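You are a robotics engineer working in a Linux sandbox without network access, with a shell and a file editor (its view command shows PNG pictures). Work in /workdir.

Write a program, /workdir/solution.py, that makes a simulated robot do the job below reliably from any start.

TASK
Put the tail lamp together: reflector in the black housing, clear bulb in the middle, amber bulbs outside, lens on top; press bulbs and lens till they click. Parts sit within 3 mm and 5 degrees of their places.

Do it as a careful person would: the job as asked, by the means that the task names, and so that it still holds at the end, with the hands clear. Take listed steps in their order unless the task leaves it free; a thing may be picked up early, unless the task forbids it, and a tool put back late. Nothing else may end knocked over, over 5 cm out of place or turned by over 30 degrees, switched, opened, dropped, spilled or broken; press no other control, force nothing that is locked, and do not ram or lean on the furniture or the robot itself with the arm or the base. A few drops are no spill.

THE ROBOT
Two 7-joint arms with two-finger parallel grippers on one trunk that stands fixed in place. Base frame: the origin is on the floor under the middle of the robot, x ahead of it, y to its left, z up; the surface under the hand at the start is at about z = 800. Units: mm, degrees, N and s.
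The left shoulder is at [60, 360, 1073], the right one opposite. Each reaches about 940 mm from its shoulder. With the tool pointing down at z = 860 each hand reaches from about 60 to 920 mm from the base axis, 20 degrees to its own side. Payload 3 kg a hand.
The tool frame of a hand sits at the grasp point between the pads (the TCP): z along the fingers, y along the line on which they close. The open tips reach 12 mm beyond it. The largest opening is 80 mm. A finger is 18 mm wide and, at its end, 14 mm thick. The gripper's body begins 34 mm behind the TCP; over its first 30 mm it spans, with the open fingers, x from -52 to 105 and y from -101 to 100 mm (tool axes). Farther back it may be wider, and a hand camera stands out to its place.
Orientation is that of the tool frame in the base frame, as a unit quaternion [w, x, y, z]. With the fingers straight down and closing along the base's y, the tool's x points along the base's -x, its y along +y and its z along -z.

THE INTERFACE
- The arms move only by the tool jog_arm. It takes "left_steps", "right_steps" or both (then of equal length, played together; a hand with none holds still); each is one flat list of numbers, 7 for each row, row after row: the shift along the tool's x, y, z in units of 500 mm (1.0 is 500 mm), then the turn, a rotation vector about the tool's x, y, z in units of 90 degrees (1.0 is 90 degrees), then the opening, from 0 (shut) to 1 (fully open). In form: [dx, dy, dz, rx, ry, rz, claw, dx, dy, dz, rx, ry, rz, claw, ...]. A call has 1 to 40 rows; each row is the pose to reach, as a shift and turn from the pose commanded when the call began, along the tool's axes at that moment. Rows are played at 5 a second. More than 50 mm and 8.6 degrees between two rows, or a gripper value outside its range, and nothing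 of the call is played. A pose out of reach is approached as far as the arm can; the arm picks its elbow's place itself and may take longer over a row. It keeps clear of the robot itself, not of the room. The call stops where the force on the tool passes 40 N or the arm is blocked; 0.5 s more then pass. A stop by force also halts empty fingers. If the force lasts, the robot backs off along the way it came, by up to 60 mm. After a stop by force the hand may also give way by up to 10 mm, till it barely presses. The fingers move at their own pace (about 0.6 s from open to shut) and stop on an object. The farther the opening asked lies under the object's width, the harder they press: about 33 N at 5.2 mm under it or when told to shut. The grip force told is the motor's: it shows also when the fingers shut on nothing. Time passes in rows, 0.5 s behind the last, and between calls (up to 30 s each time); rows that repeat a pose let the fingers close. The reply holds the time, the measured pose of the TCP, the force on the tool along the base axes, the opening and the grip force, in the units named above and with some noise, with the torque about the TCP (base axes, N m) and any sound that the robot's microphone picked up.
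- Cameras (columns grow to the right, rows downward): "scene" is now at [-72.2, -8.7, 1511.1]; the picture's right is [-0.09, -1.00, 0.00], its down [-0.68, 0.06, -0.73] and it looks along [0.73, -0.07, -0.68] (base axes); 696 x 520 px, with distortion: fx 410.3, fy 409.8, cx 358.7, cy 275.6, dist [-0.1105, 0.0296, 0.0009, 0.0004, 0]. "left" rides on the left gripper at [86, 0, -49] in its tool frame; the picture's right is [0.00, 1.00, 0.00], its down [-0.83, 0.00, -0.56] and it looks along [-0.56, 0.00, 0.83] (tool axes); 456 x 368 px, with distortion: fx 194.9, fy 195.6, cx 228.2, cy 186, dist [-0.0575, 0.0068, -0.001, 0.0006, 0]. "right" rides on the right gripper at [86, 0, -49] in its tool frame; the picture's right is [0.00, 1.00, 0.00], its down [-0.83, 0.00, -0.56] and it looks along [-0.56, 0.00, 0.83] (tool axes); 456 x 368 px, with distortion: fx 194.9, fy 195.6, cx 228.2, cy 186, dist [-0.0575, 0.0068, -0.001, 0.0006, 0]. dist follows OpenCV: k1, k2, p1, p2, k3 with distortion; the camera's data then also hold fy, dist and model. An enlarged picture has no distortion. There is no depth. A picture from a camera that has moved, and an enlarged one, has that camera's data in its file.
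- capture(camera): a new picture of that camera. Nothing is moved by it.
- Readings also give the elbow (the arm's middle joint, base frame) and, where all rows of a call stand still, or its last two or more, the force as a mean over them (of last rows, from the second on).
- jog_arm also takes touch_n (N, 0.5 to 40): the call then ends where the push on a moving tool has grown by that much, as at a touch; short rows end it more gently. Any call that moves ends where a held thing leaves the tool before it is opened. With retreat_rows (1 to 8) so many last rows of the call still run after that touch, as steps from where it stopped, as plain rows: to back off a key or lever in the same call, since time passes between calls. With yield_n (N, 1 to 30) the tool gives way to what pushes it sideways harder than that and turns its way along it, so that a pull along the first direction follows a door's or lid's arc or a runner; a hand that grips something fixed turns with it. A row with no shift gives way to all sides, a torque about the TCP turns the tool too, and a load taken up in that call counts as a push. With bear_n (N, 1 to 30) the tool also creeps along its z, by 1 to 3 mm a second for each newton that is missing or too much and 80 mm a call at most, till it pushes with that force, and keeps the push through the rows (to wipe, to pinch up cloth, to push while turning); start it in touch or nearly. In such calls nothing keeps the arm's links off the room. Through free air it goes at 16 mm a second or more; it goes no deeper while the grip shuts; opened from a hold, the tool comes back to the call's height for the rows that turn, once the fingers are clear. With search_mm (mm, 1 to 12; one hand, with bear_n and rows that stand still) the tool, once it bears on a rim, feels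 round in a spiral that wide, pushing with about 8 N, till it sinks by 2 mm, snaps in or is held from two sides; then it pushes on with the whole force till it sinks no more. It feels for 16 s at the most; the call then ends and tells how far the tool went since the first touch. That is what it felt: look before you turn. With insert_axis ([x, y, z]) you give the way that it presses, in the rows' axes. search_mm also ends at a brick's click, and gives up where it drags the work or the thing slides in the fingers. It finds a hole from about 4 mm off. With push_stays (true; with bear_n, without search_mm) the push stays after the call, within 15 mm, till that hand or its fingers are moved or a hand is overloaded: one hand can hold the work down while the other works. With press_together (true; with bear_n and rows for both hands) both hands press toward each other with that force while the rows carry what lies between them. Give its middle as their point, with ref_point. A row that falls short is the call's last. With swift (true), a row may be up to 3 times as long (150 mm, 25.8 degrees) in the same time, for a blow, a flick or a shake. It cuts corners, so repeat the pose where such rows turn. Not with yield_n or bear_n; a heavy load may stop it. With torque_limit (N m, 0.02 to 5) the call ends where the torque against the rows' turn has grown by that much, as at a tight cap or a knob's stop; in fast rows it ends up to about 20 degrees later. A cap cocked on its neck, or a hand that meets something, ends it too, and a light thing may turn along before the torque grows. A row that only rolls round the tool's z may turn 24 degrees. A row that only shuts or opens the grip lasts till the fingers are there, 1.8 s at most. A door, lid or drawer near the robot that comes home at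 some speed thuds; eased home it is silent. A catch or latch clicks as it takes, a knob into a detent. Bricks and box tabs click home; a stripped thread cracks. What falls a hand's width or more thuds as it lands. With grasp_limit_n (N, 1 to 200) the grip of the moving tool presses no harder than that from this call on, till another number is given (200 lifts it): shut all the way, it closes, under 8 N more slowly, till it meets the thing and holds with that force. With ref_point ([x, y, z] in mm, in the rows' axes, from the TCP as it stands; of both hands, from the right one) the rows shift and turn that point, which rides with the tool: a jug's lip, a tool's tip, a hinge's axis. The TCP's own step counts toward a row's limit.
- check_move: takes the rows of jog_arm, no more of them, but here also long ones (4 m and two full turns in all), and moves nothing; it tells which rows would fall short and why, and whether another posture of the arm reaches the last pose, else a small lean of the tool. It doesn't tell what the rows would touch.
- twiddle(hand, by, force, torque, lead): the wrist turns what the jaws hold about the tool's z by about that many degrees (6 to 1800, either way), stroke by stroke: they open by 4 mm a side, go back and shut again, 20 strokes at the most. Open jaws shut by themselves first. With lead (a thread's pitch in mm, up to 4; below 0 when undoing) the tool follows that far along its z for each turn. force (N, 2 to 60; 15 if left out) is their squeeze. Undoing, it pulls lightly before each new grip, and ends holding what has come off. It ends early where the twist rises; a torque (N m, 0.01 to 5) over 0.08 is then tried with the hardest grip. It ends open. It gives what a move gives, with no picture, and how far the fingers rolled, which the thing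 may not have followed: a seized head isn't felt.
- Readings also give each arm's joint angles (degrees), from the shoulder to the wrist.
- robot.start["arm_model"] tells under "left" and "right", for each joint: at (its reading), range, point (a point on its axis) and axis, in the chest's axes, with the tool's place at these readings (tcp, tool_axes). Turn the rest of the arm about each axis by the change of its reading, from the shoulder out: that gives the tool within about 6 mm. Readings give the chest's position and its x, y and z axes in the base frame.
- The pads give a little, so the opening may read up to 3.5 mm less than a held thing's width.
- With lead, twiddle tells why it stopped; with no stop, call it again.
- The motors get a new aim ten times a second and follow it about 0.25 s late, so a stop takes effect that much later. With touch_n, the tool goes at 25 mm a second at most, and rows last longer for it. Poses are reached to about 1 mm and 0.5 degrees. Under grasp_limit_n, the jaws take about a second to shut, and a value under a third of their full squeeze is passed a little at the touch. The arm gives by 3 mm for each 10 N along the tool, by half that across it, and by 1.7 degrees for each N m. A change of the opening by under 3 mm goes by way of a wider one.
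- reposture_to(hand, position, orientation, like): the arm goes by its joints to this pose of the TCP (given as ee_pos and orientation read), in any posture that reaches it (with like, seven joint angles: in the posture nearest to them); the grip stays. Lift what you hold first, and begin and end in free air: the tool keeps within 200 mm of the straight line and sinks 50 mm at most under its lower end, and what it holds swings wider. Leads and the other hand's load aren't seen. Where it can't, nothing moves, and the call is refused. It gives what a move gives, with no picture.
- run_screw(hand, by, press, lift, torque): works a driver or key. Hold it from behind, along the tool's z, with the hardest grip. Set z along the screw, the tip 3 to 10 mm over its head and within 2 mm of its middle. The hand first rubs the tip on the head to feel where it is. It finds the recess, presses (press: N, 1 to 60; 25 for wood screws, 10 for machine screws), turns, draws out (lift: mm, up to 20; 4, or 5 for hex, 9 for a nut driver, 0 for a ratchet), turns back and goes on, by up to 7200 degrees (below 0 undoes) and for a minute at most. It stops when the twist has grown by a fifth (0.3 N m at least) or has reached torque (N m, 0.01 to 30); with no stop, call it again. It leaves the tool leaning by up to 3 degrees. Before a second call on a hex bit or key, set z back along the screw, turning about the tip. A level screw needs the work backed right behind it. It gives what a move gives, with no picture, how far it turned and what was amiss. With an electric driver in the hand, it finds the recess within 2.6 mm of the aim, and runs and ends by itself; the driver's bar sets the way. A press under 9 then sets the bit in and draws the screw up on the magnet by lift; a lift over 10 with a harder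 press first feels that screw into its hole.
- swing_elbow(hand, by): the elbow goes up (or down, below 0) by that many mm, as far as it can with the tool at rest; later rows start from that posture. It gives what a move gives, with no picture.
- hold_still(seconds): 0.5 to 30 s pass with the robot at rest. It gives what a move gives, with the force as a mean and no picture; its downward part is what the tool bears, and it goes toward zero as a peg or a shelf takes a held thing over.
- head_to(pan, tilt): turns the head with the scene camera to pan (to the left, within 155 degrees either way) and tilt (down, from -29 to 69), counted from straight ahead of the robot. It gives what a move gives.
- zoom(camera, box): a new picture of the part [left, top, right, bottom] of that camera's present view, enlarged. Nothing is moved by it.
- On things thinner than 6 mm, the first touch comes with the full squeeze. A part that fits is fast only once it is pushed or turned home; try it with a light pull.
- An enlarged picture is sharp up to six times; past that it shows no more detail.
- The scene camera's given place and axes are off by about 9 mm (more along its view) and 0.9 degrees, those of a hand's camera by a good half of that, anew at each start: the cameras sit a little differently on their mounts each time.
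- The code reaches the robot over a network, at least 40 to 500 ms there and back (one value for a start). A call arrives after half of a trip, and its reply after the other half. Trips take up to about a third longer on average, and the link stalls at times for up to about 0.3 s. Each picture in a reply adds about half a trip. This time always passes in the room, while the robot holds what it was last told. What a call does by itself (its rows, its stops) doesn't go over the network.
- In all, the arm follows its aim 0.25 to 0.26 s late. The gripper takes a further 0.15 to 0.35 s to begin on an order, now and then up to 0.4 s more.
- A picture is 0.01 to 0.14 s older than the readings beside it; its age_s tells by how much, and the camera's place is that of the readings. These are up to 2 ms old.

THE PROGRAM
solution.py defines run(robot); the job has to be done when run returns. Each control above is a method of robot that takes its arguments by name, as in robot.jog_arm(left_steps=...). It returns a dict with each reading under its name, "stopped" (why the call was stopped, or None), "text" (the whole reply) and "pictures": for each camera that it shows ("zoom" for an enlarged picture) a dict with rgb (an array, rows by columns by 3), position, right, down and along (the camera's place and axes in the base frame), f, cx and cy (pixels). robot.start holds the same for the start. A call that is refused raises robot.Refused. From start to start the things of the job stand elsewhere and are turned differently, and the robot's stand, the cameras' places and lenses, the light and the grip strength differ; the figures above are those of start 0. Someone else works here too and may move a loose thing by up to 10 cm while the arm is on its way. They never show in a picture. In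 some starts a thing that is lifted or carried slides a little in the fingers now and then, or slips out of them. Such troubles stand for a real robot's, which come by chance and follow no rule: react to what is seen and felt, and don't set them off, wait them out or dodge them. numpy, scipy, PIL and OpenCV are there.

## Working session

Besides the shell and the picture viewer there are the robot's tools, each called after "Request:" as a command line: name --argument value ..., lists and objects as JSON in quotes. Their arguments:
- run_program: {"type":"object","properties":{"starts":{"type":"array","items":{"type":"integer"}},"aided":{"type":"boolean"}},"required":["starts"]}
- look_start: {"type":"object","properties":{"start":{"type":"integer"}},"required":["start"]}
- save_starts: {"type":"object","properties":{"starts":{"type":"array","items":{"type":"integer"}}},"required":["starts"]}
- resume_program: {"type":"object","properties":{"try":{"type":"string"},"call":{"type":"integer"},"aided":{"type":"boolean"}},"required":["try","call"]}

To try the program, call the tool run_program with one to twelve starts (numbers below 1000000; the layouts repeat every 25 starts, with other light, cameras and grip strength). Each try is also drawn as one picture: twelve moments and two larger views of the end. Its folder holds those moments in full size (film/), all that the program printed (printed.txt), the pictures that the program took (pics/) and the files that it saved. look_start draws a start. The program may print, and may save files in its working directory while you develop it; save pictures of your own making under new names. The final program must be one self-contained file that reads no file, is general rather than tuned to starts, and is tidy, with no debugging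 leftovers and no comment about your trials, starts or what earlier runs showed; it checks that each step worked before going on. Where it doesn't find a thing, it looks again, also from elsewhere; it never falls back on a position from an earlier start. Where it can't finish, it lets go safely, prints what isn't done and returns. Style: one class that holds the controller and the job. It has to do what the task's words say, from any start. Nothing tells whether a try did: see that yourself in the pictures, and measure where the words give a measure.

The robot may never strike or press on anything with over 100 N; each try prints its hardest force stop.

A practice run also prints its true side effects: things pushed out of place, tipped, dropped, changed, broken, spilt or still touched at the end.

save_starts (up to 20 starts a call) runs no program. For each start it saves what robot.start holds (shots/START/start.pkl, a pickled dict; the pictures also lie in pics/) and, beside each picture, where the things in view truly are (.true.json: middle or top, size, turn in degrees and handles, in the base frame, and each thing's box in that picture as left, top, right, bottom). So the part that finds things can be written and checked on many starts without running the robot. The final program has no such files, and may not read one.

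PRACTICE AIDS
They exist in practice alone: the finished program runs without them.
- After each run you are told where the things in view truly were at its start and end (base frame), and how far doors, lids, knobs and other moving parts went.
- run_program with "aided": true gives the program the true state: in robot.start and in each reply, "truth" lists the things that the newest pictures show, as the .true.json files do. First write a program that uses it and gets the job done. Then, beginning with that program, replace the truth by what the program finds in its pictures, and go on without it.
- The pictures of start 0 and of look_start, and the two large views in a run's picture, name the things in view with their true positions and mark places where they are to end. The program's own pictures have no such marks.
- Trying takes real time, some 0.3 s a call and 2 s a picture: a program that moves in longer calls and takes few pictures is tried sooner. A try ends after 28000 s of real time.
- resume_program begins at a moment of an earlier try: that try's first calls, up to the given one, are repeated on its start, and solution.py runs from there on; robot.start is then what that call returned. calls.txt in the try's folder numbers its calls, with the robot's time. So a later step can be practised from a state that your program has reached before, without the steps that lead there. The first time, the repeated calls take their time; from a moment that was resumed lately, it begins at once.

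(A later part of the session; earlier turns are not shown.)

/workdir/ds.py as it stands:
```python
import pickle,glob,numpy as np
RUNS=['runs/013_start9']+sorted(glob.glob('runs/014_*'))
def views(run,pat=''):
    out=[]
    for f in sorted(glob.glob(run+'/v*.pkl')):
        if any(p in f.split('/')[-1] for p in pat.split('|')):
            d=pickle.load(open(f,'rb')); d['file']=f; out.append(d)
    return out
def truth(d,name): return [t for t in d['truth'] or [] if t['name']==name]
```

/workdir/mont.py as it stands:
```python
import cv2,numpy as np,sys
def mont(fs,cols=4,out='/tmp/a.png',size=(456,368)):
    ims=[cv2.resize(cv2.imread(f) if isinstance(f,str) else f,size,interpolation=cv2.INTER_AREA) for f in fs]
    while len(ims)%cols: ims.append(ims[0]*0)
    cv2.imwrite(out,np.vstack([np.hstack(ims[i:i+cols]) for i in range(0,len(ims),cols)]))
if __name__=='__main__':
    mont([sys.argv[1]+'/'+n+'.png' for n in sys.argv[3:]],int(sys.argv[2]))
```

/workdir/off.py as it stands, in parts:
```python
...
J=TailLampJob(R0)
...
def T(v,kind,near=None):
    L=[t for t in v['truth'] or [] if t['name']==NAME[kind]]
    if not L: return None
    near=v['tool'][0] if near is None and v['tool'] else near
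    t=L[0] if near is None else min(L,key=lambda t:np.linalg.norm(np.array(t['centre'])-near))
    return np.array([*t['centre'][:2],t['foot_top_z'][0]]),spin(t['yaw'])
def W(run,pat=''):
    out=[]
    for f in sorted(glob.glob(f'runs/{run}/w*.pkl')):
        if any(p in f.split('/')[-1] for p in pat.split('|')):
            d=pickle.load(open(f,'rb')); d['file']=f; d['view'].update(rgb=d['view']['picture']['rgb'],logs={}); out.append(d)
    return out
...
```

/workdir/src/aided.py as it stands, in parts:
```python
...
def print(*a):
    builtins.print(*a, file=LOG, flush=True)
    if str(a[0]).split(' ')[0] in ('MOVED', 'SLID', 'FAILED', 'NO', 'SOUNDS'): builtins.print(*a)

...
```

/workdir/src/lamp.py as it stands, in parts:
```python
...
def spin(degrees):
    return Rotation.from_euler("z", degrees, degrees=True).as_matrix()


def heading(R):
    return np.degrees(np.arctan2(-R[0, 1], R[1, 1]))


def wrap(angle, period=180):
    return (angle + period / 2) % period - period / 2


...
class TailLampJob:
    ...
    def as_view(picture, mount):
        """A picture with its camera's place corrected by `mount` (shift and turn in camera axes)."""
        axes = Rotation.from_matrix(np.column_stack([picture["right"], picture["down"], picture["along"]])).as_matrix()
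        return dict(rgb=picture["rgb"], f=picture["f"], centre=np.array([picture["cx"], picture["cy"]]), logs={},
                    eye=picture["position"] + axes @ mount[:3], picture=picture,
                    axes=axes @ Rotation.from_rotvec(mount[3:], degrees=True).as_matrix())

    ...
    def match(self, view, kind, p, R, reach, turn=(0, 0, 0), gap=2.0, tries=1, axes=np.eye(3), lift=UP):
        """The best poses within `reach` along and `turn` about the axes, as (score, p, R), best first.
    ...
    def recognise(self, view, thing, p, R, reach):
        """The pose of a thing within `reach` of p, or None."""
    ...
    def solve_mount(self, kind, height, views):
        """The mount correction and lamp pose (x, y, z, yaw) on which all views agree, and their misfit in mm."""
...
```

Request:
run_program --starts '[207,212,213,214]' --aided true

```text
start 207: the program ran to its end; ended at 249 s after 185 calls; force stops 0; side effects: none; picture: runs/019_start207/film.png
truly, at the start (base frame, mm): tail lamp housing middle [723.0, -123.0, 812.0], turned -88.0 degrees; lamp reflector middle [628.0, 3.0, 813.0], turned -87.0 degrees; amber bulb middle [795.0, 60.0, 830.0], turned -61.0 degrees; clear bulb middle [817.0, 22.0, 830.0], turned -61.0 degrees; amber bulb middle [774.0, 99.0, 830.0], turned -61.0 degrees; tail lamp lens middle [596.0, -199.0, 815.0], turned -105.0 degrees; bulb block middle [795.0, 60.0, 809.0], turned -61.0 degrees; vice jaw middle [950.0, 144.0, 868.0], slid to 36.0 (shut 0.0, open 60.0); used spark plug middle [840.0, -251.0, 810.0], turned -102.0 degrees; new spark plug middle [840.0, -303.0, 810.0], turned -82.0 degrees; vice handle middle [950.0, 153.0, 852.0], turned to 3240.0 degrees (shut 0.0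, open 5400.0); long engine bolt middle [839.0, -110.0, 808.0], turned -80.0 degrees
truly, at the end (base frame, mm): tail lamp housing middle [721.0, -120.0, 812.0], turned -88.0 degrees; lamp reflector middle [721.0, -119.0, 821.0], turned -88.0 degrees; amber bulb middle [722.0, -170.0, 829.0], turned -88.0 degrees; clear bulb middle [721.0, -120.0, 829.0], turned -87.0 degrees; amber bulb middle [719.0, -70.0, 829.0], turned -88.0 degrees; tail lamp lens middle [721.0, -120.0, 840.0], turned -88.0 degrees
truly, parts that move: vice jaw slides from 0 (shut) to 60 (open) mm: 36 at the start, 36 to 36 on the way, 36 at the end; vice handle turns from 0 (shut) to 5400 (open) degrees: 3240 at the start, 3240 to 3240 on the way, 3240 at the end; battery pack latch turns from 0 (shut) to 14 (open) degrees: -0 at the start, -0 to -0 on the way, -0 at the end; spark plug tester button slides from 0 (shut) to 3 (open) mm: -0 at the start, -0 to -0 on the way, -0 at the end; contact arm of the spark plug tester turns from 0 (shut) to 108 (open) degrees: 108 at the start, 108 to 108 on the way, 108 at the end
The tail lamp is together.
[] t=249 cpu=39 pics=60

start 212: the program ran to its end; ended at 635 s after 317 calls; force stops 0; side effects: none; picture: runs/019_start212/film.png
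truly, at the start (base frame, mm): tail lamp housing middle [731.0, -150.0, 812.0], turned 73.0 degrees; lamp reflector middle [647.0, 31.0, 813.0], turned -95.0 degrees; amber bulb middle [740.0, 38.0, 830.0], turned -95.0 degrees; clear bulb middle [736.0, -6.0, 830.0], turned -95.0 degrees; amber bulb middle [745.0, 81.0, 830.0], turned -95.0 degrees; tail lamp lens middle [605.0, -242.0, 815.0], turned 71.0 degrees; bulb block middle [740.0, 38.0, 809.0], turned -95.0 degrees; vice jaw middle [950.0, 144.0, 868.0], slid to 36.0 (shut 0.0, open 60.0); vice handle middle [950.0, 153.0, 852.0], turned to 3240.0 degrees (shut 0.0, open 5400.0); long engine bolt middle [839.0, -110.0, 808.0], turned -80.0 degrees; used spark plug middle [840.0, -251.0, 810.0], turned -102.0 degrees
truly, at the end (base frame, mm): tail lamp housing middle [708.0, -133.0, 812.0], turned 82.0 degrees; lamp reflector middle [664.0, 26.0, 813.0], turned -111.0 degrees; amber bulb middle [740.0, 38.0, 830.0], turned -95.0 degrees; clear bulb middle [736.0, -6.0, 830.0], turned -95.0 degrees; amber bulb middle [745.0, 81.0, 830.0], turned -95.0 degrees; tail lamp lens middle [605.0, -242.0, 815.0], turned 71.0 degrees
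truly, parts that move: vice jaw slides from 0 (shut) to 60 (open) mm: 36 at the start, 36 to 36 on the way, 36 at the end; vice handle turns from 0 (shut) to 5400 (open) degrees: 3240 at the start, 3240 to 3240 on the way, 3240 at the end; battery pack latch turns from 0 (shut) to 14 (open) degrees: -0 at the start, -0 to -0 on the way, -0 at the end; spark plug tester button slides from 0 (shut) to 3 (open) mm: -0 at the start, -0 to -0 on the way, -0 at the end; contact arm of the spark plug tester turns from 0 (shut) to 108 (open) degrees: 108 at the start, 108 to 108 on the way, 108 at the end
Stopped: the reflector part does not stay in the lamp. Not fitted: reflector, clear, amber, amber, lens
['STOP stopped in row 7 (right hand): the held thing left the tool; the commanded pose ', 'search reflector', 'retry reflector', 'slid reflector', 'search reflector', 'STOP stopped in row 7 (right hand): the held thing left the tool; the commanded pose ', 'search reflector', 'slid reflector', 'retry reflector', 'slid reflector', 'search reflector', 'retry reflector', 'search reflector', 'retry reflector', 'slid reflector', 'search reflector', 'slid reflector', 'retry reflector', 'search reflector', 'slid reflector', 'retry reflector', 'slid reflector', 'search reflector'] t=634 cpu=72 pics=82

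start 213: the program ran to its end; ended at 276 s after 204 calls; force stops 0; side effects: none; picture: runs/019_start213/film.png
truly, at the start (base frame, mm): tail lamp housing middle [762.0, -144.0, 812.0], turned -92.0 degrees; lamp reflector middle [643.0, -34.0, 813.0], turned -93.0 degrees; amber bulb middle [799.0, 50.0, 830.0], turned -72.0 degrees; clear bulb middle [813.0, 8.0, 830.0], turned -72.0 degrees; amber bulb middle [786.0, 92.0, 830.0], turned -72.0 degrees; tail lamp lens middle [743.0, -361.0, 815.0], turned 31.0 degrees; bulb block middle [799.0, 50.0, 809.0], turned -72.0 degrees; vice jaw middle [1000.0, 144.0, 868.0], slid to 36.0 (shut 0.0, open 60.0); vice handle middle [1000.0, 153.0, 852.0], turned to 3240.0 degrees (shut 0.0, open 5400.0); used spark plug middle [890.0, -251.0, 810.0], turned -102.0 degrees; new spark plug middle [890.0, -303.0, 810.0], turned -82.0 degrees
truly, at the end (base frame, mm): tail lamp housing middle [762.0, -138.0, 812.0], turned -93.0 degrees; lamp reflector middle [762.0, -138.0, 821.0], turned -92.0 degrees; amber bulb middle [760.0, -188.0, 829.0], turned -92.0 degrees; clear bulb middle [762.0, -138.0, 829.0], turned -93.0 degrees; amber bulb middle [765.0, -88.0, 829.0], turned -91.0 degrees; tail lamp lens middle [762.0, -138.0, 840.0], turned 88.0 degrees
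truly, parts that move: vice jaw slides from 0 (shut) to 60 (open) mm: 36 at the start, 36 to 36 on the way, 36 at the end; vice handle turns from 0 (shut) to 5400 (open) degrees: 3240 at the start, 3240 to 3240 on the way, 3240 at the end; battery pack latch turns from 0 (shut) to 14 (open) degrees: -0 at the start, -0 to -0 on the way, -0 at the end; contact arm of the spark plug tester turns from 0 (shut) to 108 (open) degrees: 108 at the start, 108 to 108 on the way, 108 at the end; spark plug tester button slides from 0 (shut) to 3 (open) mm: -0 at the start, -0 to -0 on the way, -0 at the end
The tail lamp is together.
['slid reflector', 'retry amber'] t=276 cpu=38 pics=65

start 214: the program ran to its end; ended at 314 s after 208 calls; force stops 0; side effects: none; picture: runs/019_start214/film.png
truly, at the start (base frame, mm): tail lamp housing middle [781.0, -107.0, 812.0], turned -101.0 degrees; lamp reflector middle [670.0, -14.0, 813.0], turned 112.0 degrees; amber bulb middle [810.0, 65.0, 830.0], turned -73.0 degrees; clear bulb middle [823.0, 23.0, 830.0], turned -73.0 degrees; amber bulb middle [798.0, 107.0, 830.0], turned -73.0 degrees; tail lamp lens middle [636.0, -220.0, 815.0], turned -86.0 degrees; used spark plug middle [890.0, -251.0, 810.0], turned -102.0 degrees; new spark plug middle [890.0, -303.0, 810.0], turned -82.0 degrees; long engine bolt middle [889.0, -110.0, 808.0], turned -80.0 degrees; blue rag middle [916.0, -392.0, 803.0], its own corners [[844.0, -336.0, 803.0], [864.0, -464.0, 803.0], [990.0, -448.0, 805.0], [971.0, -320.0, 804.0]], 100% lying open; battery pack latch middle [894.0, -500.0, 831.0], turned to -0.0 degrees (shut 0.0, open 14.0); wire brush middle [980.0, -200.0, 820.0], turned -87.0 degrees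; bulb block middle [810.0, 65.0, 809.0], turned -73.0 degrees
truly, at the end (base frame, mm): tail lamp housing middle [782.0, -102.0, 812.0], turned -101.0 degrees; lamp reflector middle [782.0, -102.0, 821.0], turned 79.0 degrees; amber bulb middle [773.0, -151.0, 829.0], turned -101.0 degrees; amber bulb middle [791.0, -53.0, 829.0], turned -101.0 degrees; tail lamp lens middle [782.0, -102.0, 840.0], turned -101.0 degrees
truly, parts that move: battery pack latch turns from 0 (shut) to 14 (open) degrees: -0 at the start, -0 to -0 on the way, -0 at the end; vice jaw slides from 0 (shut) to 60 (open) mm: 36 at the start, 36 to 36 on the way, 36 at the end; vice handle turns from 0 (shut) to 5400 (open) degrees: 3240 at the start, 3240 to 3240 on the way, 3240 at the end; spark plug tester button slides from 0 (shut) to 3 (open) mm: -0 at the start, -0 to -0 on the way, -0 at the end; contact arm of the spark plug tester turns from 0 (shut) to 108 (open) degrees: 108 at the start, 108 to 108 on the way, 108 at the end
The tail lamp is together.
[] t=314 cpu=43 pics=66
```

```bash
cd /workdir && awk '/> calibrate/{f=1} f' runs/019_start212/log.txt | grep -v "(6, 6, 0)\|(12, 12, " | cut -c1-200 | sed -n '1,175p'; python - <<'EOF'
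from off import *
for d in W('019_start214')[-4:]:
    print(d['file'][-30:],[(t['name'],t['centre']) for t in d['truth'] if 'bulb' in t['name']])
EOF
```

```text
> calibrate ()
    25.8 r  [379.7, -399.1, 1088.1] F [-0.1, -0.2, 0.6] M [-0.02, 0.01, -0.01] op 80.1 0.1 q47 154.4 -2.7   
    29.2 r  [668.4, -188.1, 995.2] F [0.1, 0.1, 0.4] M [-0.01, -0.02, 0.05] op 80.1 0.0 q47 109.7 -11.7   
    pic 7 calibrate
      match housing (120, 120, 0) (0.55 [ 729.79 -146.02  800.  ] yaw72.1) tilt0.0 [0.4, 0.36]
    33.5 r  [709.2, -157.2, 918.9] F [0.0, -0.2, -0.4] M [-0.02, 0.0, -0.01] op 80.1 0.0 q47 100.8 -10.2   
    pic 8 calibrate
      match housing (30, 30, 0) (0.43 [ 730.19 -146.    800.  ] yaw72.4) tilt0.0 [0.21, 0.13]
    39.2 r  [713.4, -129.8, 909.9] F [0.6, 0.2, 0.0] M [0.01, -0.01, -0.01] op 80.1 0.1 q47 99.2 -91.2   
    pic 9 calibrate
      match housing (30, 30, 0) (0.52 [ 726.94 -151.89  800.  ] yaw72.3) tilt0.0 [0.2, 0.08]
    42.4 r  [731.5, -156.3, 1017.5] F [0.2, 0.3, 0.4] M [0.02, 0.01, 0.02] op 80.1 0.2 q47 93.9 -100.5   
    pic 10 calibrate
      match housing (30, 30, 0) (0.59 [ 726.31 -151.89  800.  ] yaw72.3) tilt0.0 [0.22, 0.14]
    46.7 r  [697.9, -162.5, 1011.2] F [0.5, 0.5, -0.7] M [0.0, -0.01, -0.01] op 80.1 0.1 q47 120.2 -172.6   
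    pic 11 calibrate
      match housing (30, 30, 0) (0.61 [ 730.05 -154.13  800.  ] yaw72.0) tilt0.0 [0.2, 0.12]
    50.0 r  [695.8, -167.1, 903.1] F [0.3, 0.5, -0.9] M [0.02, -0.02, 0.01] op 80.1 0.1 q47 120.7 -164.1   
    pic 12 calibrate
      match housing (30, 30, 0) (0.54 [ 730.06 -153.52  800.  ] yaw72.1) tilt0.0 [0.17, 0.13]
> solve_mount (housing 800.00)
< solve_mount ([  -3.27   -0.93    6.95    0.16   -0.06    0.22  730.18 -149.94  799.5    71.98] 0.24)
> fit (reflector 0)
> pick (reflector 0)
> plan (reflector 0)
< plan (right 84.00 0 71.98)
    53.4 r  [695.6, -166.9, 903.1] F [0.5, 0.6, 0.4] M [0.03, 0.01, -0.02] op 65.1 0.0 q47 120.6 -163.9   
> approach (reflector 84.00 0 0)
    58.0 r  [644.3, 32.3, 900.6] F [0.2, -0.1, 0.6] M [-0.01, 0.02, 0.01] op 65.1 0.0 q47 88.8 -51.2   
    pic 13 pick:reflector_approach:reflector
      match reflector (65, 65, 0) (0.69 [646.07  31.77 799.5 ] yaw84.1) tilt0.0 [0.43, 0.33]
    61.1 r  [646.7, 31.3, 854.0] F [0.7, 0.0, -0.3] M [0.06, 0.04, 0.0] op 65.1 0.0 q47 88.7 -51.6   
    pic 14 pick:reflector_approach:reflector
      match reflector (65, 65, 0) (0.67 [646.32  31.69 799.5 ] yaw83.9) tilt0.0 [0.45, 0.43]
    64.7 r {'touch_n': 4} [647.8, 31.1, 823.5] F [-0.5, -0.8, 0.8] M [-0.01, 0.01, -0.03] op 65.1 0.2 q47 88.0 -51.6   
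    66.2 r {'touch_n': 4} [646.4, 31.1, 823.2] F [-0.2, 0.1, -0.1] M [0.02, -0.04, 0.01] op 65.1 0.0 q47 88.4 -51.6   
    67.6 r {'touch_n': 4} [646.5, 31.1, 823.1] F [-1.0, -0.7, 0.7] M [0.03, -0.02, 0.01] op 65.1 0.0 q47 88.4 -51.6   
    69.1 r {'touch_n': 4} [646.5, 31.0, 823.1] F [-0.7, 0.1, -0.3] M [0.01, 0.0, 0.02] op 65.1 0.0 q47 88.4 -51.6   
    70.5 r {'touch_n': 4} [646.7, 32.4, 824.1] F [0.2, -0.3, 0.9] M [-0.02, -0.02, -0.01] op 65.1 0.0 q47 88.2 -51.5   
    pic 15 pick:reflector_approach:reflector
      match reflector (65, 65, 0) (0.60 [646.63  31.7  799.5 ] yaw83.9) tilt0.0 [0.39, 0.38]
< approach True
    73.8 r {'grasp_limit_n': 20} [646.7, 32.4, 824.1] F [-0.4, -0.7, 0.4] M [0.05, -0.06, 0.0] op 48.7 17.3 q47 88.2 -51.5   
    pic 16 fit:reflector_pick:reflector
      match reflector (10, 10, 0) (0.60 [646.29  31.82 799.5 ] yaw83.8) tilt0.0 [0.06]
   held [ 0.7  0.3 24.6] yaw83.8 83.97377373042444
> lower_in (0)
> sight_lamp (0)
    77.6 r  [646.3, 33.3, 899.6] F [-0.8, 0.1, -0.5] M [0.0, 0.01, 0.01] op 24.8 0.0 q47 88.2 -50.8 stopped in row 7 (right hand): the held thing left the tool; the commanded pose is now the measured 
< lower_in False
    79.4 r  [646.3, 33.3, 899.7] F [1.3, 0.2, 0.1] M [-0.04, 0.01, 0.01] op 62.6 0.1 q47 88.2 -50.8   
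> search (reflector)
    81.4 r  [640.7, -0.1, 1048.0] F [0.2, -0.2, -0.8] M [0.0, 0.01, -0.03] op 62.6 0.1 q47 80.4 -49.5   
    pic 17 fit:reflector_search:reflector
      match reflector (135, 135, 0) (0.68 [653.66  28.4  799.5 ] yaw76.5) tilt0.0 [0.47, 0.44]
> pick (reflector 0)
> plan (reflector 0)
< plan (right 76.47 0 71.98)
    85.4 r  [640.9, -0.1, 1047.8] F [0.1, 0.1, -0.6] M [-0.01, 0.01, 0.0] op 65.0 0.2 q47 80.4 -49.5   
> approach (reflector 76.47 0 0)
    87.7 r  [655.5, 26.7, 899.8] F [0.2, -0.1, 0.8] M [0.0, -0.03, -0.03] op 65.0 0.1 q47 87.1 -44.7   
    pic 18 pick:reflector_approach:reflector
      match reflector (65, 65, 0) (0.68 [653.91  28.99 799.5 ] yaw76.6) tilt0.0 [0.44, 0.34]
    90.5 r  [655.0, 28.8, 853.9] F [0.0, 0.1, 0.3] M [-0.01, -0.03, 0.0] op 65.0 0.2 q47 87.1 -44.7   
    pic 19 pick:reflector_approach:reflector
      match reflector (65, 65, 0) (0.64 [654.08  28.99 799.5 ] yaw76.5) tilt0.0 [0.42, 0.35]
    94.1 r {'touch_n': 4} [654.3, 29.4, 824.2] F [-0.2, -0.5, 0.2] M [-0.01, 0.0, -0.02] op 65.0 0.2 q47 86.8 -44.6   
    pic 20 pick:reflector_approach:reflector
      match reflector (65, 65, 0) (0.58 [654.47  28.91 799.5 ] yaw76.4) tilt0.0 [0.39, 0.33]
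< approach True
    98.5 r {'grasp_limit_n': 20} [654.2, 29.4, 824.3] F [0.3, 0.7, -0.5] M [0.05, 0.0, 0.0] op 48.7 17.7 q47 86.8 -44.6   
    pic 21 fit:reflector_pick:reflector
      match reflector (10, 10, 0) (0.57 [653.89  29.17 799.5 ] yaw76.2) tilt0.0 [0.09, 0.09]
   held [ 0.43  0.17 24.8 ] yaw76.2 76.4815611888963
> lower_in (0)
> sight_lamp (0)
    101.7 r  [653.4, 28.6, 900.5] F [0.1, -0.3, 0.2] M [-0.02, 0.03, 0.05] op 48.7 17.3 q47 87.4 -44.2   
    104.1 r  [611.9, -112.2, 928.8] F [0.4, 0.2, 0.1] M [0.01, -0.03, 0.0] op 48.7 18.0 q47 114.4 -49.4   
    pic 22 lower_in_sight_lamp
      match housing (135, 135, 0) (0.69 [ 728.74 -150.96  799.5 ] yaw72.1) tilt0.0 [0.4, 0.39]
    108.8 r  [727.6, -150.8, 885.9] F [-0.1, 0.1, -0.1] M [0.02, 0.01, -0.04] op 48.7 17.4 q47 90.5 -58.0   
    111.3 r {'touch_n': 4} [727.1, -151.0, 856.4] F [0.6, 0.3, 0.0] M [-0.04, 0.02, 0.01] op 48.7 17.3 q47 90.7 -58.1   
> slid ()
    pic 23 lower_in_slid
      match reflector (1, 2, 0) (0.58 [ 726.66 -150.93  831.6 ] yaw72.1) tilt0.0 []
      match reflector (12, 2, 10) (0.58 [ 726.67 -151.02  831.75] yaw72.2) tilt0.0 []
< slid False
> corner_first ()
    114.1 r {'touch_n': 4} [725.7, -151.2, 862.5] F [0.1, 0.7, -1.1] M [0.0, 0.0, 0.0] op 48.7 17.0 q47 96.6 -51.3   
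    115.5 r {'touch_n': 4} [726.9, -151.4, 863.1] F [-0.8, -0.1, -0.4] M [0.0, -0.01, -0.06] op 48.7 17.9 q47 96.4 -51.3   
    119.1 r {'touch_n': 5} [725.6, -148.2, 853.3] F [-0.5, -0.3, 3.8] M [0.23, 0.01, 0.02] op 48.7 17.6 q47 96.4 -51.3   
    122.1 r {'touch_n': 5} [724.6, -144.8, 849.5] F [-1.1, 0.4, -0.5] M [-0.01, 0.0, 0.02] op 48.7 17.3 q47 92.8 -55.4 stopped in row 10 (right hand): the forc  
< corner_first False
> sight_lamp (0)
    124.1 r  [723.9, -146.5, 898.4] F [-0.5, -0.7, -0.2] M [-0.04, -0.03, 0.0] op 48.7 18.0 q47 92.7 -55.7   
    126.3 r  [611.1, -112.1, 929.9] F [0.5, 0.0, -0.7] M [-0.02, -0.01, 0.05] op 48.7 17.8 q47 114.5 -50.3   
    pic 24 lower_in_sight_lamp
      match housing (135, 135, 0) (0.69 [ 727.05 -148.68  799.5 ] yaw73.2) tilt0.0 [0.4, 0.39]
> slid ()
    pic 25 lower_in_slid
      match reflector (1, 2, 0) (0.41 [ 610.48 -112.28  905.1 ] yaw71.9) tilt0.8 []
      match reflector (12, 2, 10) (0.52 [ 610.62 -111.49  905.33] yaw72.0) tilt1.8 []
< slid True
   held [-0.11  0.27 24.58] yaw72.0
    132.6 r  [727.6, -149.5, 886.9] F [0.0, 0.0, 0.0] M [0.0, -0.03, 0.01] op 48.7 18.0 q47 89.5 -57.0   
    135.0 r {'touch_n': 4} [727.5, -149.5, 857.1] F [-0.2, 0.1, -0.2] M [-0.05, 0.01, 0.0] op 48.7 17.5 q47 89.6 -57.8   
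> slid ()
    pic 26 lower_in_slid
      match reflector (1, 2, 0) (0.57 [ 726.7  -149.38  832.52] yaw73.2) tilt0.1 []
      match reflector (12, 2, 10) (0.59 [ 726.85 -149.54  832.75] yaw72.9) tilt0.1 []
< slid False
> corner_first ()
    138.4 r {'touch_n': 4} [725.3, -150.2, 862.7] F [-0.5, -0.6, -1.0] M [0.0, 0.02, 0.03] op 48.3 17.6 q47 95.9 -51.0   
    139.9 r {'touch_n': 4} [726.4, -150.4, 863.7] F [0.6, 0.3, 0.2] M [-0.01, 0.01, -0.02] op 48.3 17.4 q47 96.2 -50.8   
    141.3 r {'touch_n': 4} [725.2, -149.5, 863.5] F [-0.4, -0.6, -1.1] M [0.02, 0.0, -0.01] op 48.3 17.6 q47 96.3 -50.7   
    142.6 r {'touch_n': 4} [725.4, -148.6, 863.7] F [-0.4, 0.3, 0.4] M [-0.01, -0.02, 0.01] op 48.3 17.4 q47 95.8 -51.4   
    144.1 r {'touch_n': 4} [725.5, -149.4, 864.0] F [0.5, -0.7, -0.4] M [-0.02, -0.01, 0.01] op 48.3 17.7 q47 96.2 -50.7   
    147.4 r {'touch_n': 5} [725.3, -149.4, 855.0] F [0.1, -0.6, 0.2] M [-0.08, 0.01, -0.02] op 48.3 17.4 q47 96.1 -50.5 stopped in row 12 (right hand): the forc  
< corner_first False
< lower_in False
> put_back ()
    149.2 r  [726.2, -149.4, 887.6] F [-0.3, -0.3, -0.1] M [0.01, -0.03, 0.01] op 48.3 18.2 q47 96.1 -50.7   
    152.1 r  [653.1, 28.8, 886.0] F [1.1, 0.6, 0.0] M [0.0, 0.02, 0.0] op 48.3 17.3 q47 87.4 -43.9   
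    155.1 r {'touch_n': 4} [654.9, 29.9, 844.9] F [0.0, -0.4, -0.9] M [-0.01, 0.02, 0.0] op 48.3 17.3 q47 86.7 -43.3   
    157.5 r {'touch_n': 3} [655.5, 28.9, 831.0] F [-0.1, 0.5, 0.0] M [0.02, 0.02, -0.01] op 48.3 17.9 q47 86.4 -44.0 stopped in row 7 (right hand): the force  
    159.2 r  [655.4, 28.9, 830.9] F [0.2, 1.0, 0.0] M [-0.01, 0.0, 0.0] op 63.1 0.0 q47 86.8 -44.3   
> search (reflector)
    161.4 r  [655.4, 28.5, 899.2] F [-0.6, -0.7, -0.4] M [0.02, 0.0, -0.01] op 63.1 0.0 q47 87.0 -44.0   
    163.3 r  [645.2, -7.9, 979.8] F [0.6, 0.5, 0.5] M [-0.03, 0.03, 0.01] op 63.1 0.1 q47 86.3 -42.9   
    pic 27 fit:reflector_search:reflector
      match reflector (135, 135, 0) (0.69 [654.97  29.04 799.5 ] yaw75.7) tilt0.0 [0.46, 0.43]
> pick (reflector 0)
> plan (reflector 0)
< plan (right 75.70 0 73.16)
    167.1 r  [645.2, -7.8, 979.4] F [0.3, -0.8, -0.8] M [0.01, 0.02, -0.01] op 65.2 0.1 q47 86.3 -42.9   
> approach (reflector 75.70 0 0)
    168.9 r  [655.2, 29.4, 898.1] F [-0.6, -1.2, -0.4] M [0.01, 0.03, 0.01] op 65.2 0.1 q47 86.8 -43.1   
    pic 28 pick:reflector_approach:reflector
      match reflector (65, 65, 0) (0.68 [654.76  29.03 799.5 ] yaw75.7) tilt0.0 [0.42, 0.33]
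    171.9 r  [654.5, 28.7, 852.5] F [0.4, -0.4, -0.3] M [0.05, -0.03, 0.04] op 65.2 0.0 q47 87.3 -43.6   
    pic 29 pick:reflector_approach:reflector
      match reflector (65, 65, 0) (0.63 [655.08  28.89 799.5 ] yaw75.7) tilt0.0 [0.41, 0.34]
    175.5 r {'touch_n': 4} [656.1, 28.2, 823.4] F [-1.0, -0.4, 0.4] M [0.0, -0.02, -0.01] op 65.2 0.1 q47 86.7 -43.7   
    176.9 r {'touch_n': 4} [655.2, 28.4, 823.8] F [-0.4, -0.4, 0.3] M [0.01, 0.0, 0.01] op 65.2 0.0 q47 87.0 -43.6   
    pic 30 pick:reflector_approach:reflector
      match reflector (65, 65, 0) (0.58 [655.29  29.18 799.5 ] yaw75.5) tilt0.0 [0.33, 0.31]
< approach True
    180.2 r {'grasp_limit_n': 20} [655.2, 28.3, 823.7] F [0.0, -0.4, -0.4] M [0.02, 0.0, -0.01] op 48.5 17.7 q47 87.0 -43.6   
    pic 31 fit:reflector_pick:reflector
      match reflector (10, 10, 0) (0.56 [654.79  29.22 799.5 ] yaw75.4) tilt0.0 [0.05, 0.05]
   held [-0.71  0.69 24.2 ] yaw75.4 75.69696685769534
> lower_in (0)
> sight_lamp (0)
    184.2 r  [654.4, 27.9, 899.4] F [-0.9, -0.3, 0.4] M [0.0, 0.0, 0.06] op 28.5 0.1 q47 86.9 -43.2 stopped in row 7 (right hand): the held thing left the tool; the commanded pose is now the measured 
< lower_in False
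    186.2 r  [654.5, 28.0, 899.5] F [-0.4, -0.5, 0.4] M [0.02, 0.0, 0.02] op 63.1 0.0 q47 86.9 -43.2   
> search (reflector)
    188.2 r  [645.9, -9.1, 1047.2] F [-0.2, 0.3, 0.1] M [-0.01, -0.03, -0.01] op 63.1 0.0 q47 81.0 -42.6   
    pic 32 fit:reflector_search:reflector
      match reflector (135, 135, 0) (0.69 [662.84  25.87 799.5 ] yaw71.1) tilt0.0 [0.48, 0.44]
> pick (reflector 0)
> plan (reflector 0)
< plan (right 71.12 0 73.16)
    192.1 r  [645.8, -8.9, 1046.9] F [-0.2, -0.4, 0.0] M [0.01, 0.0, 0.03] op 65.2 0.0 q47 80.9 -42.6   
> approach (reflector 71.12 0 0)
    194.0 r  [661.2, 25.4, 899.2] F [-0.4, 0.1, -0.3] M [-0.02, -0.02, -0.03] op 65.2 0.0 q47 85.4 -38.8   
    pic 33 pick:reflector_approach:reflector
      match reflector (65, 65, 0) (0.68 [663.26  26.46 799.5 ] yaw71.0) tilt0.0 [0.43, 0.43]
    196.8 r  [662.0, 27.4, 852.8] F [-0.1, 0.5, -0.5] M [0.01, 0.01, 0.0] op 65.2 0.0 q47 85.4 -39.7   
    pic 34 pick:reflector_approach:reflector
      match reflector (65, 65, 0) (0.63 [663.39  26.39 799.5 ] yaw71.0) tilt0.0 [0.4, 0.34]
    200.5 r {'touch_n': 4} [662.5, 28.0, 824.0] F [-0.4, -0.3, -0.8] M [0.0, 0.02, 0.02] op 65.2 0.0 q47 84.8 -39.7   
    202.0 r {'touch_n': 4} [663.4, 26.8, 823.0] F [-0.3, -0.2, -0.5] M [0.02, 0.01, 0.04] op 65.2 0.0 q47 84.8 -39.3   
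    pic 35 pick:reflector_approach:reflector
      match reflector (65, 65, 0) (0.56 [663.87  26.65 799.5 ] yaw70.9) tilt0.0 [0.33, 0.28]
14/w063_fit:lens_pick:lens.pkl [('amber bulb', [771.0, -152.0, 829.0]), ('clear bulb', [781.0, -103.0, 829.0]), ('amber bulb', [790.0, -54.0, 829.0]), ('bulb block', [810.0, 65.0, 809.0])]
4/w064_lower_in_sight_lamp.pkl [('amber bulb', [771.0, -152.0, 829.0]), ('clear bulb', [781.0, -103.0, 829.0]), ('amber bulb', [790.0, -54.0, 829.0]), ('bulb block', [810.0, 65.0, 809.0])]
tart214/w065_lower_in_slid.pkl [('amber bulb', [771.0, -152.0, 829.0]), ('clear bulb', [781.0, -103.0, 829.0]), ('amber bulb', [790.0, -54.0, 829.0]), ('bulb block', [810.0, 65.0, 809.0])]
fit:lens_sits_in_lamp:lens.pkl [('amber bulb', [773.0, -151.0, 829.0]), ('clear bulb', [782.0, -102.0, 829.0]), ('amber bulb', [791.0, -53.0, 829.0]), ('bulb block', [810.0, 65.0, 809.0])]
```

```bash
cd /workdir && cat > t10.py <<'EOF'
from off import *
# relative error (reflector - housing): estimated vs true, in the housing's frame
for run in sorted(glob.glob('runs/01[789]_*')):
  run=run[5:]; out=[]
  for d in W(run,'lower_in_slid'):
    if d['held']['kind']!='reflector' or d['tool'][0][2]>875: continue
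    v=d['view']; h=T(d,'housing'); r=T(d,'reflector')
    if not h or not r: continue
    p,R=d['tool']; hp,hR=p+R@d['held']['p'],R@d['held']['R']
    s,q,Q=J.match(v,'reflector',hp,hR,(12,2,10),(0,8,2),axes=spin(heading(R)))[0]
    L,LR=d['known']['lamp']
    out.append(f"H{((L-h[0])@LR)[:2].round(1)} R{((q-r[0])@LR).round(1)}")
  print(run,' '.join(out[:4]))
EOF
python t10.py; grep -A14 "> corner_first" runs/019_start207/log.txt runs/019_start213/log.txt runs/019_start214/log.txt -h | grep -v match | cut -c1-170
```

```text
017_start0 H[-1.5  0.1] R[-0.9  0.   0.4]
017_start102 H[-0.5  1.7] R[0.9 0.5 0.5]
017_start103 H[-1.1  0.3] R[-1.3  1.   0.5]
017_start108 H[ 0.4 -0.1] R[ 1.2  0.6 -0.6]
018_start201 H[ 1.6 -0.6] R[ 1.3 -0.2  0.5] H[1.3 0.3] R[ 1.5 -0.2 -0.2]
018_start204 H[ 0.4 -0.4] R[-0.9 -0.3 -0.6]
018_start206 H[-0.2  0.4] R[-0.3  0.4  0.4]
018_start207 H[ 1.  -0.3] R[-0.9  0.9 -0.7] H[0.5 0.7] R[-0.6  1.7  0.3] H[0.8 0.4] R[-0.1  2.3 -0.2] H[0.9 0.4] R[-1.2  1.1  0.3]
018_start209 H[-0.5  1.9] R[ 0.   0.7 -0.6] H[-0.6  1.6] R[ 0.1  0.7 -1.1]
018_start210 H[ 0.8 -0.4] R[ 1.4 -0.3  0.6]
018_start211 H[ 0.7 -0.1] R[ 0.6 -0.7  0.2]
018_start212 H[-2.   2.4] R[ 0.6  0.5 -0.3] H[-1.5  1.9] R[0.2 0.9 0.3] H[-1.5  1.8] R[ 1.   0.8 -0.1] H[-1.4  1.3] R[ 0.1  1.  -0.7]
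018_start213 H[-0.2 -1.3] R[-1.3  0.5 -0.1] H[-0.  -1.3] R[-1.2  0.7 -1. ] H[-0.1 -0.8] R[-0.5  0.2 -0.6] H[-0.1 -0.8] R[-0.8  0.3 -0.4]
018_start214 
018_start215 H[ 1.1 -1. ] R[ 0.4 -0.5 -0.1]
018_start216 H[ 0.5 -0.6] R[ 0.8 -0.1 -0.2] H[ 0.8 -1. ] R[ 1.2 -0.5  0.6]
019_start207 H[0.1 0.3] R[ 0.2  1.4 -0.2]
019_start212 H[-1.6  1.9] R[ 0.8  0.6 -0.3] H[-1.2  1.7] R[ 0.4  0.3 -0.3] H[-1.5  2. ] R[ 1.2  0.7 -0.4] H[-1.5  2. ] R[ 0.6  0.2 -0.7]
019_start213 H[-0.1 -1.4] R[-1.6  0.1  0.1]
019_start214 H[ 1.8 -0.8] R[ 1.6  0.6 -1. ]
> corner_first ()
    65.6 r {'touch_n': 4} [722.7, -123.6, 863.0] F [0.0, -0.4, -1.0] M [0.0, 0.03, -0.01] op 48.1 20.1 q47 96.9 -66.9   
    66.6 r {'touch_n': 4} [721.8, -123.5, 863.2] F [0.3, -0.3, -0.5] M [-0.01, -0.03, -0.01] op 48.1 20.0 q47 97.1 -66.8   
    69.8 r {'touch_n': 5} [720.9, -123.1, 851.3] F [0.2, -0.8, -0.7] M [-0.02, -0.02, 0.0] op 48.1 20.5 q47 97.2 -66.6   
    72.9 r {'touch_n': 5} [719.7, -120.0, 844.6] F [0.6, 0.9, -0.6] M [0.04, -0.02, -0.02] op 48.1 19.9 q47 89.6 -71.6   
< corner_first True
    74.5 r {'touch_n': 4} [720.3, -120.1, 838.2] F [0.0, 0.5, -0.4] M [-0.02, 0.01, 0.01] op 48.1 20.1 q47 89.4 -71.6   
< lower_in True
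    75.7 r  [720.3, -120.1, 838.3] F [-0.5, -0.2, -0.2] M [0.03, -0.01, 0.04] op 62.3 0.0 q47 89.4 -71.6   
> sits_in_lamp (reflector 0)
    77.5 r  [720.3, -120.0, 900.7] F [-0.4, 0.0, -0.6] M [0.0, -0.01, -0.03] op 62.3 0.1 q47 89.3 -71.5   
    78.8 r  [722.5, -122.2, 925.3] F [-0.5, 0.0, -0.2] M [0.0, -0.04, -0.01] op 62.3 0.1 q47 88.3 -71.6   
    pic 19 fit:reflector_sits_in_lamp:reflector
< sits_in_lamp True
--
> corner_first ()
    68.0 r {'touch_n': 4} [760.6, -143.1, 873.3] F [0.4, -0.9, 0.0] M [0.0, -0.02, -0.04] op 48.1 17.1 q47 87.7 -64.2   
    69.0 r {'touch_n': 4} [760.6, -144.3, 873.1] F [-0.6, 0.2, 0.2] M [0.01, 0.01, 0.0] op 48.1 16.6 q47 87.8 -64.2   
    70.1 r {'touch_n': 4} [760.6, -144.2, 874.2] F [0.0, 0.4, -0.4] M [-0.01, 0.03, 0.0] op 48.1 16.7 q47 87.7 -63.8   
    73.3 r {'touch_n': 5} [759.0, -144.1, 860.8] F [-0.3, -0.7, -0.2] M [0.0, 0.02, -0.01] op 48.1 17.0 q47 88.1 -63.5   
    76.6 r {'touch_n': 5} [760.7, -141.8, 854.1] F [0.3, -0.4, -0.5] M [0.0, -0.01, 0.01] op 48.1 16.7 q47 79.3 -68.7   
< corner_first True
    78.2 r {'touch_n': 4} [760.9, -141.8, 848.1] F [0.5, -0.1, -0.1] M [0.01, 0.0, 0.04] op 48.1 16.5 q47 79.2 -68.6   
< lower_in True
    79.5 r  [761.0, -141.8, 848.1] F [0.6, -0.1, -0.3] M [0.01, 0.04, -0.02] op 63.1 0.0 q47 78.6 -68.8   
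> sits_in_lamp (reflector 0)
    81.2 r  [760.5, -141.7, 900.1] F [-0.3, -0.1, 0.1] M [-0.02, -0.03, 0.01] op 63.1 0.1 q47 78.4 -69.6   
    82.6 r  [763.3, -144.1, 924.4] F [0.2, 0.0, 0.0] M [0.0, 0.03, -0.02] op 63.1 0.1 q47 77.7 -70.2   
    pic 19 fit:reflector_sits_in_lamp:reflector
--
> corner_first ()
    73.5 r {'touch_n': 4} [780.9, -107.3, 862.7] F [-0.4, -0.2, 0.1] M [0.04, 0.02, 0.02] op 48.8 17.2 q47 76.1 -52.6   
    74.6 r {'touch_n': 4} [780.8, -107.4, 862.5] F [0.2, -0.4, -0.7] M [0.0, 0.02, -0.01] op 48.8 17.4 q47 76.1 -52.7   
    75.7 r {'touch_n': 4} [781.0, -106.2, 862.3] F [-0.4, 0.9, -0.4] M [0.01, -0.01, -0.02] op 48.8 17.7 q47 75.5 -52.4   
    76.8 r {'touch_n': 4} [781.1, -106.5, 863.6] F [-0.4, 0.0, -0.6] M [-0.01, -0.01, 0.04] op 48.8 18.1 q47 75.9 -52.6   
    78.0 r {'touch_n': 4} [781.0, -106.8, 862.6] F [-0.5, 0.5, 0.2] M [0.04, 0.04, 0.01] op 48.8 17.8 q47 76.0 -52.6   
    81.3 r {'touch_n': 5} [779.8, -105.2, 849.9] F [-0.4, 0.7, -0.2] M [0.02, -0.03, -0.04] op 48.8 17.7 q47 76.0 -52.2   
    84.4 r {'touch_n': 5} [780.3, -102.5, 842.6] F [-0.3, 0.7, -1.8] M [-0.01, 0.01, 0.0] op 48.8 17.4 q47 66.0 -57.7   
< corner_first True
    86.1 r {'touch_n': 4} [780.5, -102.7, 836.2] F [-0.8, -0.5, 0.2] M [0.0, 0.0, -0.01] op 48.8 18.0 q47 65.9 -57.7   
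< lower_in True
    87.2 r  [780.5, -102.7, 836.2] F [-0.1, 0.5, 0.1] M [0.0, -0.01, 0.0] op 62.6 0.0 q47 65.9 -57.6   
> sits_in_lamp (reflector 0)
    89.1 r  [780.0, -102.1, 900.6] F [0.1, 0.4, 0.2] M [-0.02, -0.01, -0.03] op 62.6 0.1 q47 65.9 -57.7   
    90.4 r  [783.0, -105.3, 923.8] F [-0.2, 0.9, 0.4] M [-0.03, 0.02, 0.03] op 62.6 0.1 q47 64.3 -58.1   
```

```bash
cd /workdir && cat > t11.py <<'EOF'
from off import *
for run in ('019_start212','019_start213','019_start207','018_start209','017_start102'):
    C=W(run,'_calibrate')[:6]; S=W(run,'sight_lamp')[:1]
    L=S[0]['known']['lamp']
    views=[]
    for d in C+S:
        v=dict(J.as_view(d['view']['picture'],np.zeros(6)),camera='right')
        views.append((d['view']['picture'],*J.recognise(v,'lamp',*L,20)))
    print(run,T(S[0],'housing')[0],round(heading(T(S[0],'housing')[1])))
    for vs in (views[:6],views):
        x,m=J.solve_mount('housing',800,vs); print('  ',x,round(m,2))
EOF
python t11.py
```

```text
019_start212 [ 731. -150.  800.] 73
   [  -3.11   -0.85    6.68    0.16   -0.1     0.31  730.12 -149.97  799.72   71.88] 0.25
   [  -3.14   -0.68    6.75    0.21   -0.08   -0.4   730.16 -149.94  799.52   72.57] 0.27
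019_start213 [ 762. -144.  800.] -92
   [   0.69   -2.99   -6.67    0.21    0.18   -0.78  762.33 -145.77  799.84   88.14] 0.29
   [   0.42   -3.07   -6.51    0.2     0.25   -0.12  762.35 -145.77  799.72   87.49] 0.31
019_start207 [ 723. -123.  800.] -88
   [   2.73    0.44   -7.52    0.06   -0.78    0.25  722.83 -123.59  799.64   92.23] 0.29
   [   2.55    0.86   -8.31    0.1    -0.74    0.43  722.64 -123.6   800.21   92.07] 0.29
018_start209 [793. -98. 800.] -92
   [  5.24   1.24  -1.89   0.48  -0.28  -0.1  791.79 -98.56 799.39  88.26] 0.22
   [  5.35   1.61  -2.88   0.52  -0.29  -0.22 791.62 -98.59 800.01  88.35] 0.27
017_start102 [ 752. -152.  800.] -87
   [   0.27    1.25    6.96   -0.02   -0.27   -0.18  750.59 -152.21  800.12   93.1 ] 0.13
   [   0.23    1.28    6.87   -0.02   -0.27   -0.34  750.58 -152.16  800.15   93.26] 0.13
```

```bash
cd /workdir && cat > t12.py <<'EOF'
from off import *
for run in sorted(glob.glob('runs/01[789]_*')):
  run=run[5:]; out=[]
  for d in W(run,'lower_in_slid'):
    if d['held']['kind']!='lens' or d['tool'][0][2]>885: continue
    v=d['view']; h=T(d,'reflector'); r=T(d,'lens')
    if not h or not r: continue
    p,R=d['tool']; hp,hR=p+R@d['held']['p'],R@d['held']['R']
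    s,q,Q=J.match(v,'lens',hp,hR,(12,2,10),(0,8,2),axes=spin(heading(R)))[0]
    L,LR=d['known']['lamp']; L=np.r_[L[:2],d['table'][d['hand']]+8]
    f=J.match(v,'reflector',L,LR,(5,5,0),(0,0,2),gap=1.5)[0]
    g=J.match(v,'reflector',L+LR@[0,14,0],LR,(5,5,0),(0,0,2),gap=1.5)[0]
    e=q-r[0]
    out.append(f"side{((L-h[0]-e)@LR)[:2].round(1)} thru{((f[1]-h[0]-e)@LR)[:2].round(1)} dyaw {wrap(heading(f[2])-heading(LR)):.1f} s {f[0]:.2f} false {g[0]:.2f} lens {s:.2f}")
  print(run,' '.join(out[:2]))
EOF
python t12.py; grep -B32 -A3 "> sight_lamp" runs/019_start213/log.txt | awk '/> fit \(amber/{f=1} f' | grep -v match | cut -c1-170 | sed -n 1,1p; grep -c . runs/019_start213/log.txt
```

```text
017_start0 side[0.  1.4] thru[0.5 1.2] dyaw -0.1 s 0.30 false 0.09 lens 0.40
017_start102 side[-0.1  1.2] thru[0.2 0.9] dyaw 0.1 s 0.30 false 0.10 lens 0.44
017_start103 side[0.8 1.2] thru[0.7 1.2] dyaw 0.0 s 0.22 false 0.08 lens 0.45
017_start108 side[-0.5  0.7] thru[-0.2  0.4] dyaw -0.1 s 0.25 false 0.09 lens 0.43
018_start201 side[0.5 0.3] thru[0.4 0.6] dyaw 0.2 s 0.26 false 0.07 lens 0.38
018_start204 side[ 1.1 -0.2] thru[0.3 0.6] dyaw -0.1 s 0.29 false 0.10 lens 0.41
018_start206 side[ 0.1 -0. ] thru[-0.3 -0. ] dyaw 0.0 s 0.30 false 0.14 lens 0.44
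018_start207 side[ 0.8 -0.9] thru[-0.2 -0.4] dyaw -0.1 s 0.27 false 0.10 lens 0.42
018_start209 side[-1.2  1.3] thru[-0.8  0.3] dyaw -0.1 s 0.37 false 0.09 lens 0.35
018_start210 side[ 2.3 -1.7] thru[ 1.5 -0.9] dyaw -0.0 s 0.34 false 0.14 lens 0.33
018_start211 side[0.4 0.4] thru[0.2 0.1] dyaw -0.2 s 0.31 false 0.10 lens 0.43
018_start212 
018_start213 side[ 2.4 -0.7] thru[0.8 0.3] dyaw 0.0 s 0.33 false 0.14 lens 0.41
018_start214 
018_start215 side[1.2 0.1] thru[0.3 0.5] dyaw -0.1 s 0.21 false 0.04 lens 0.42
018_start216 side[0.7 1.1] thru[0.3 1.2] dyaw 0.1 s 0.34 false 0.12 lens 0.32
019_start207 side[-0.3  0.4] thru[0.1 1. ] dyaw -0.2 s 0.26 false 0.08 lens 0.38
019_start212 
019_start213 side[ 0.6 -0.9] thru[-0.7  0.2] dyaw -0.1 s 0.30 false 0.10 lens 0.36
019_start214 side[ 0.5 -0.2] thru[-0.9  0.6] dyaw 0.0 s 0.30 false 0.09 lens 0.44
496
```

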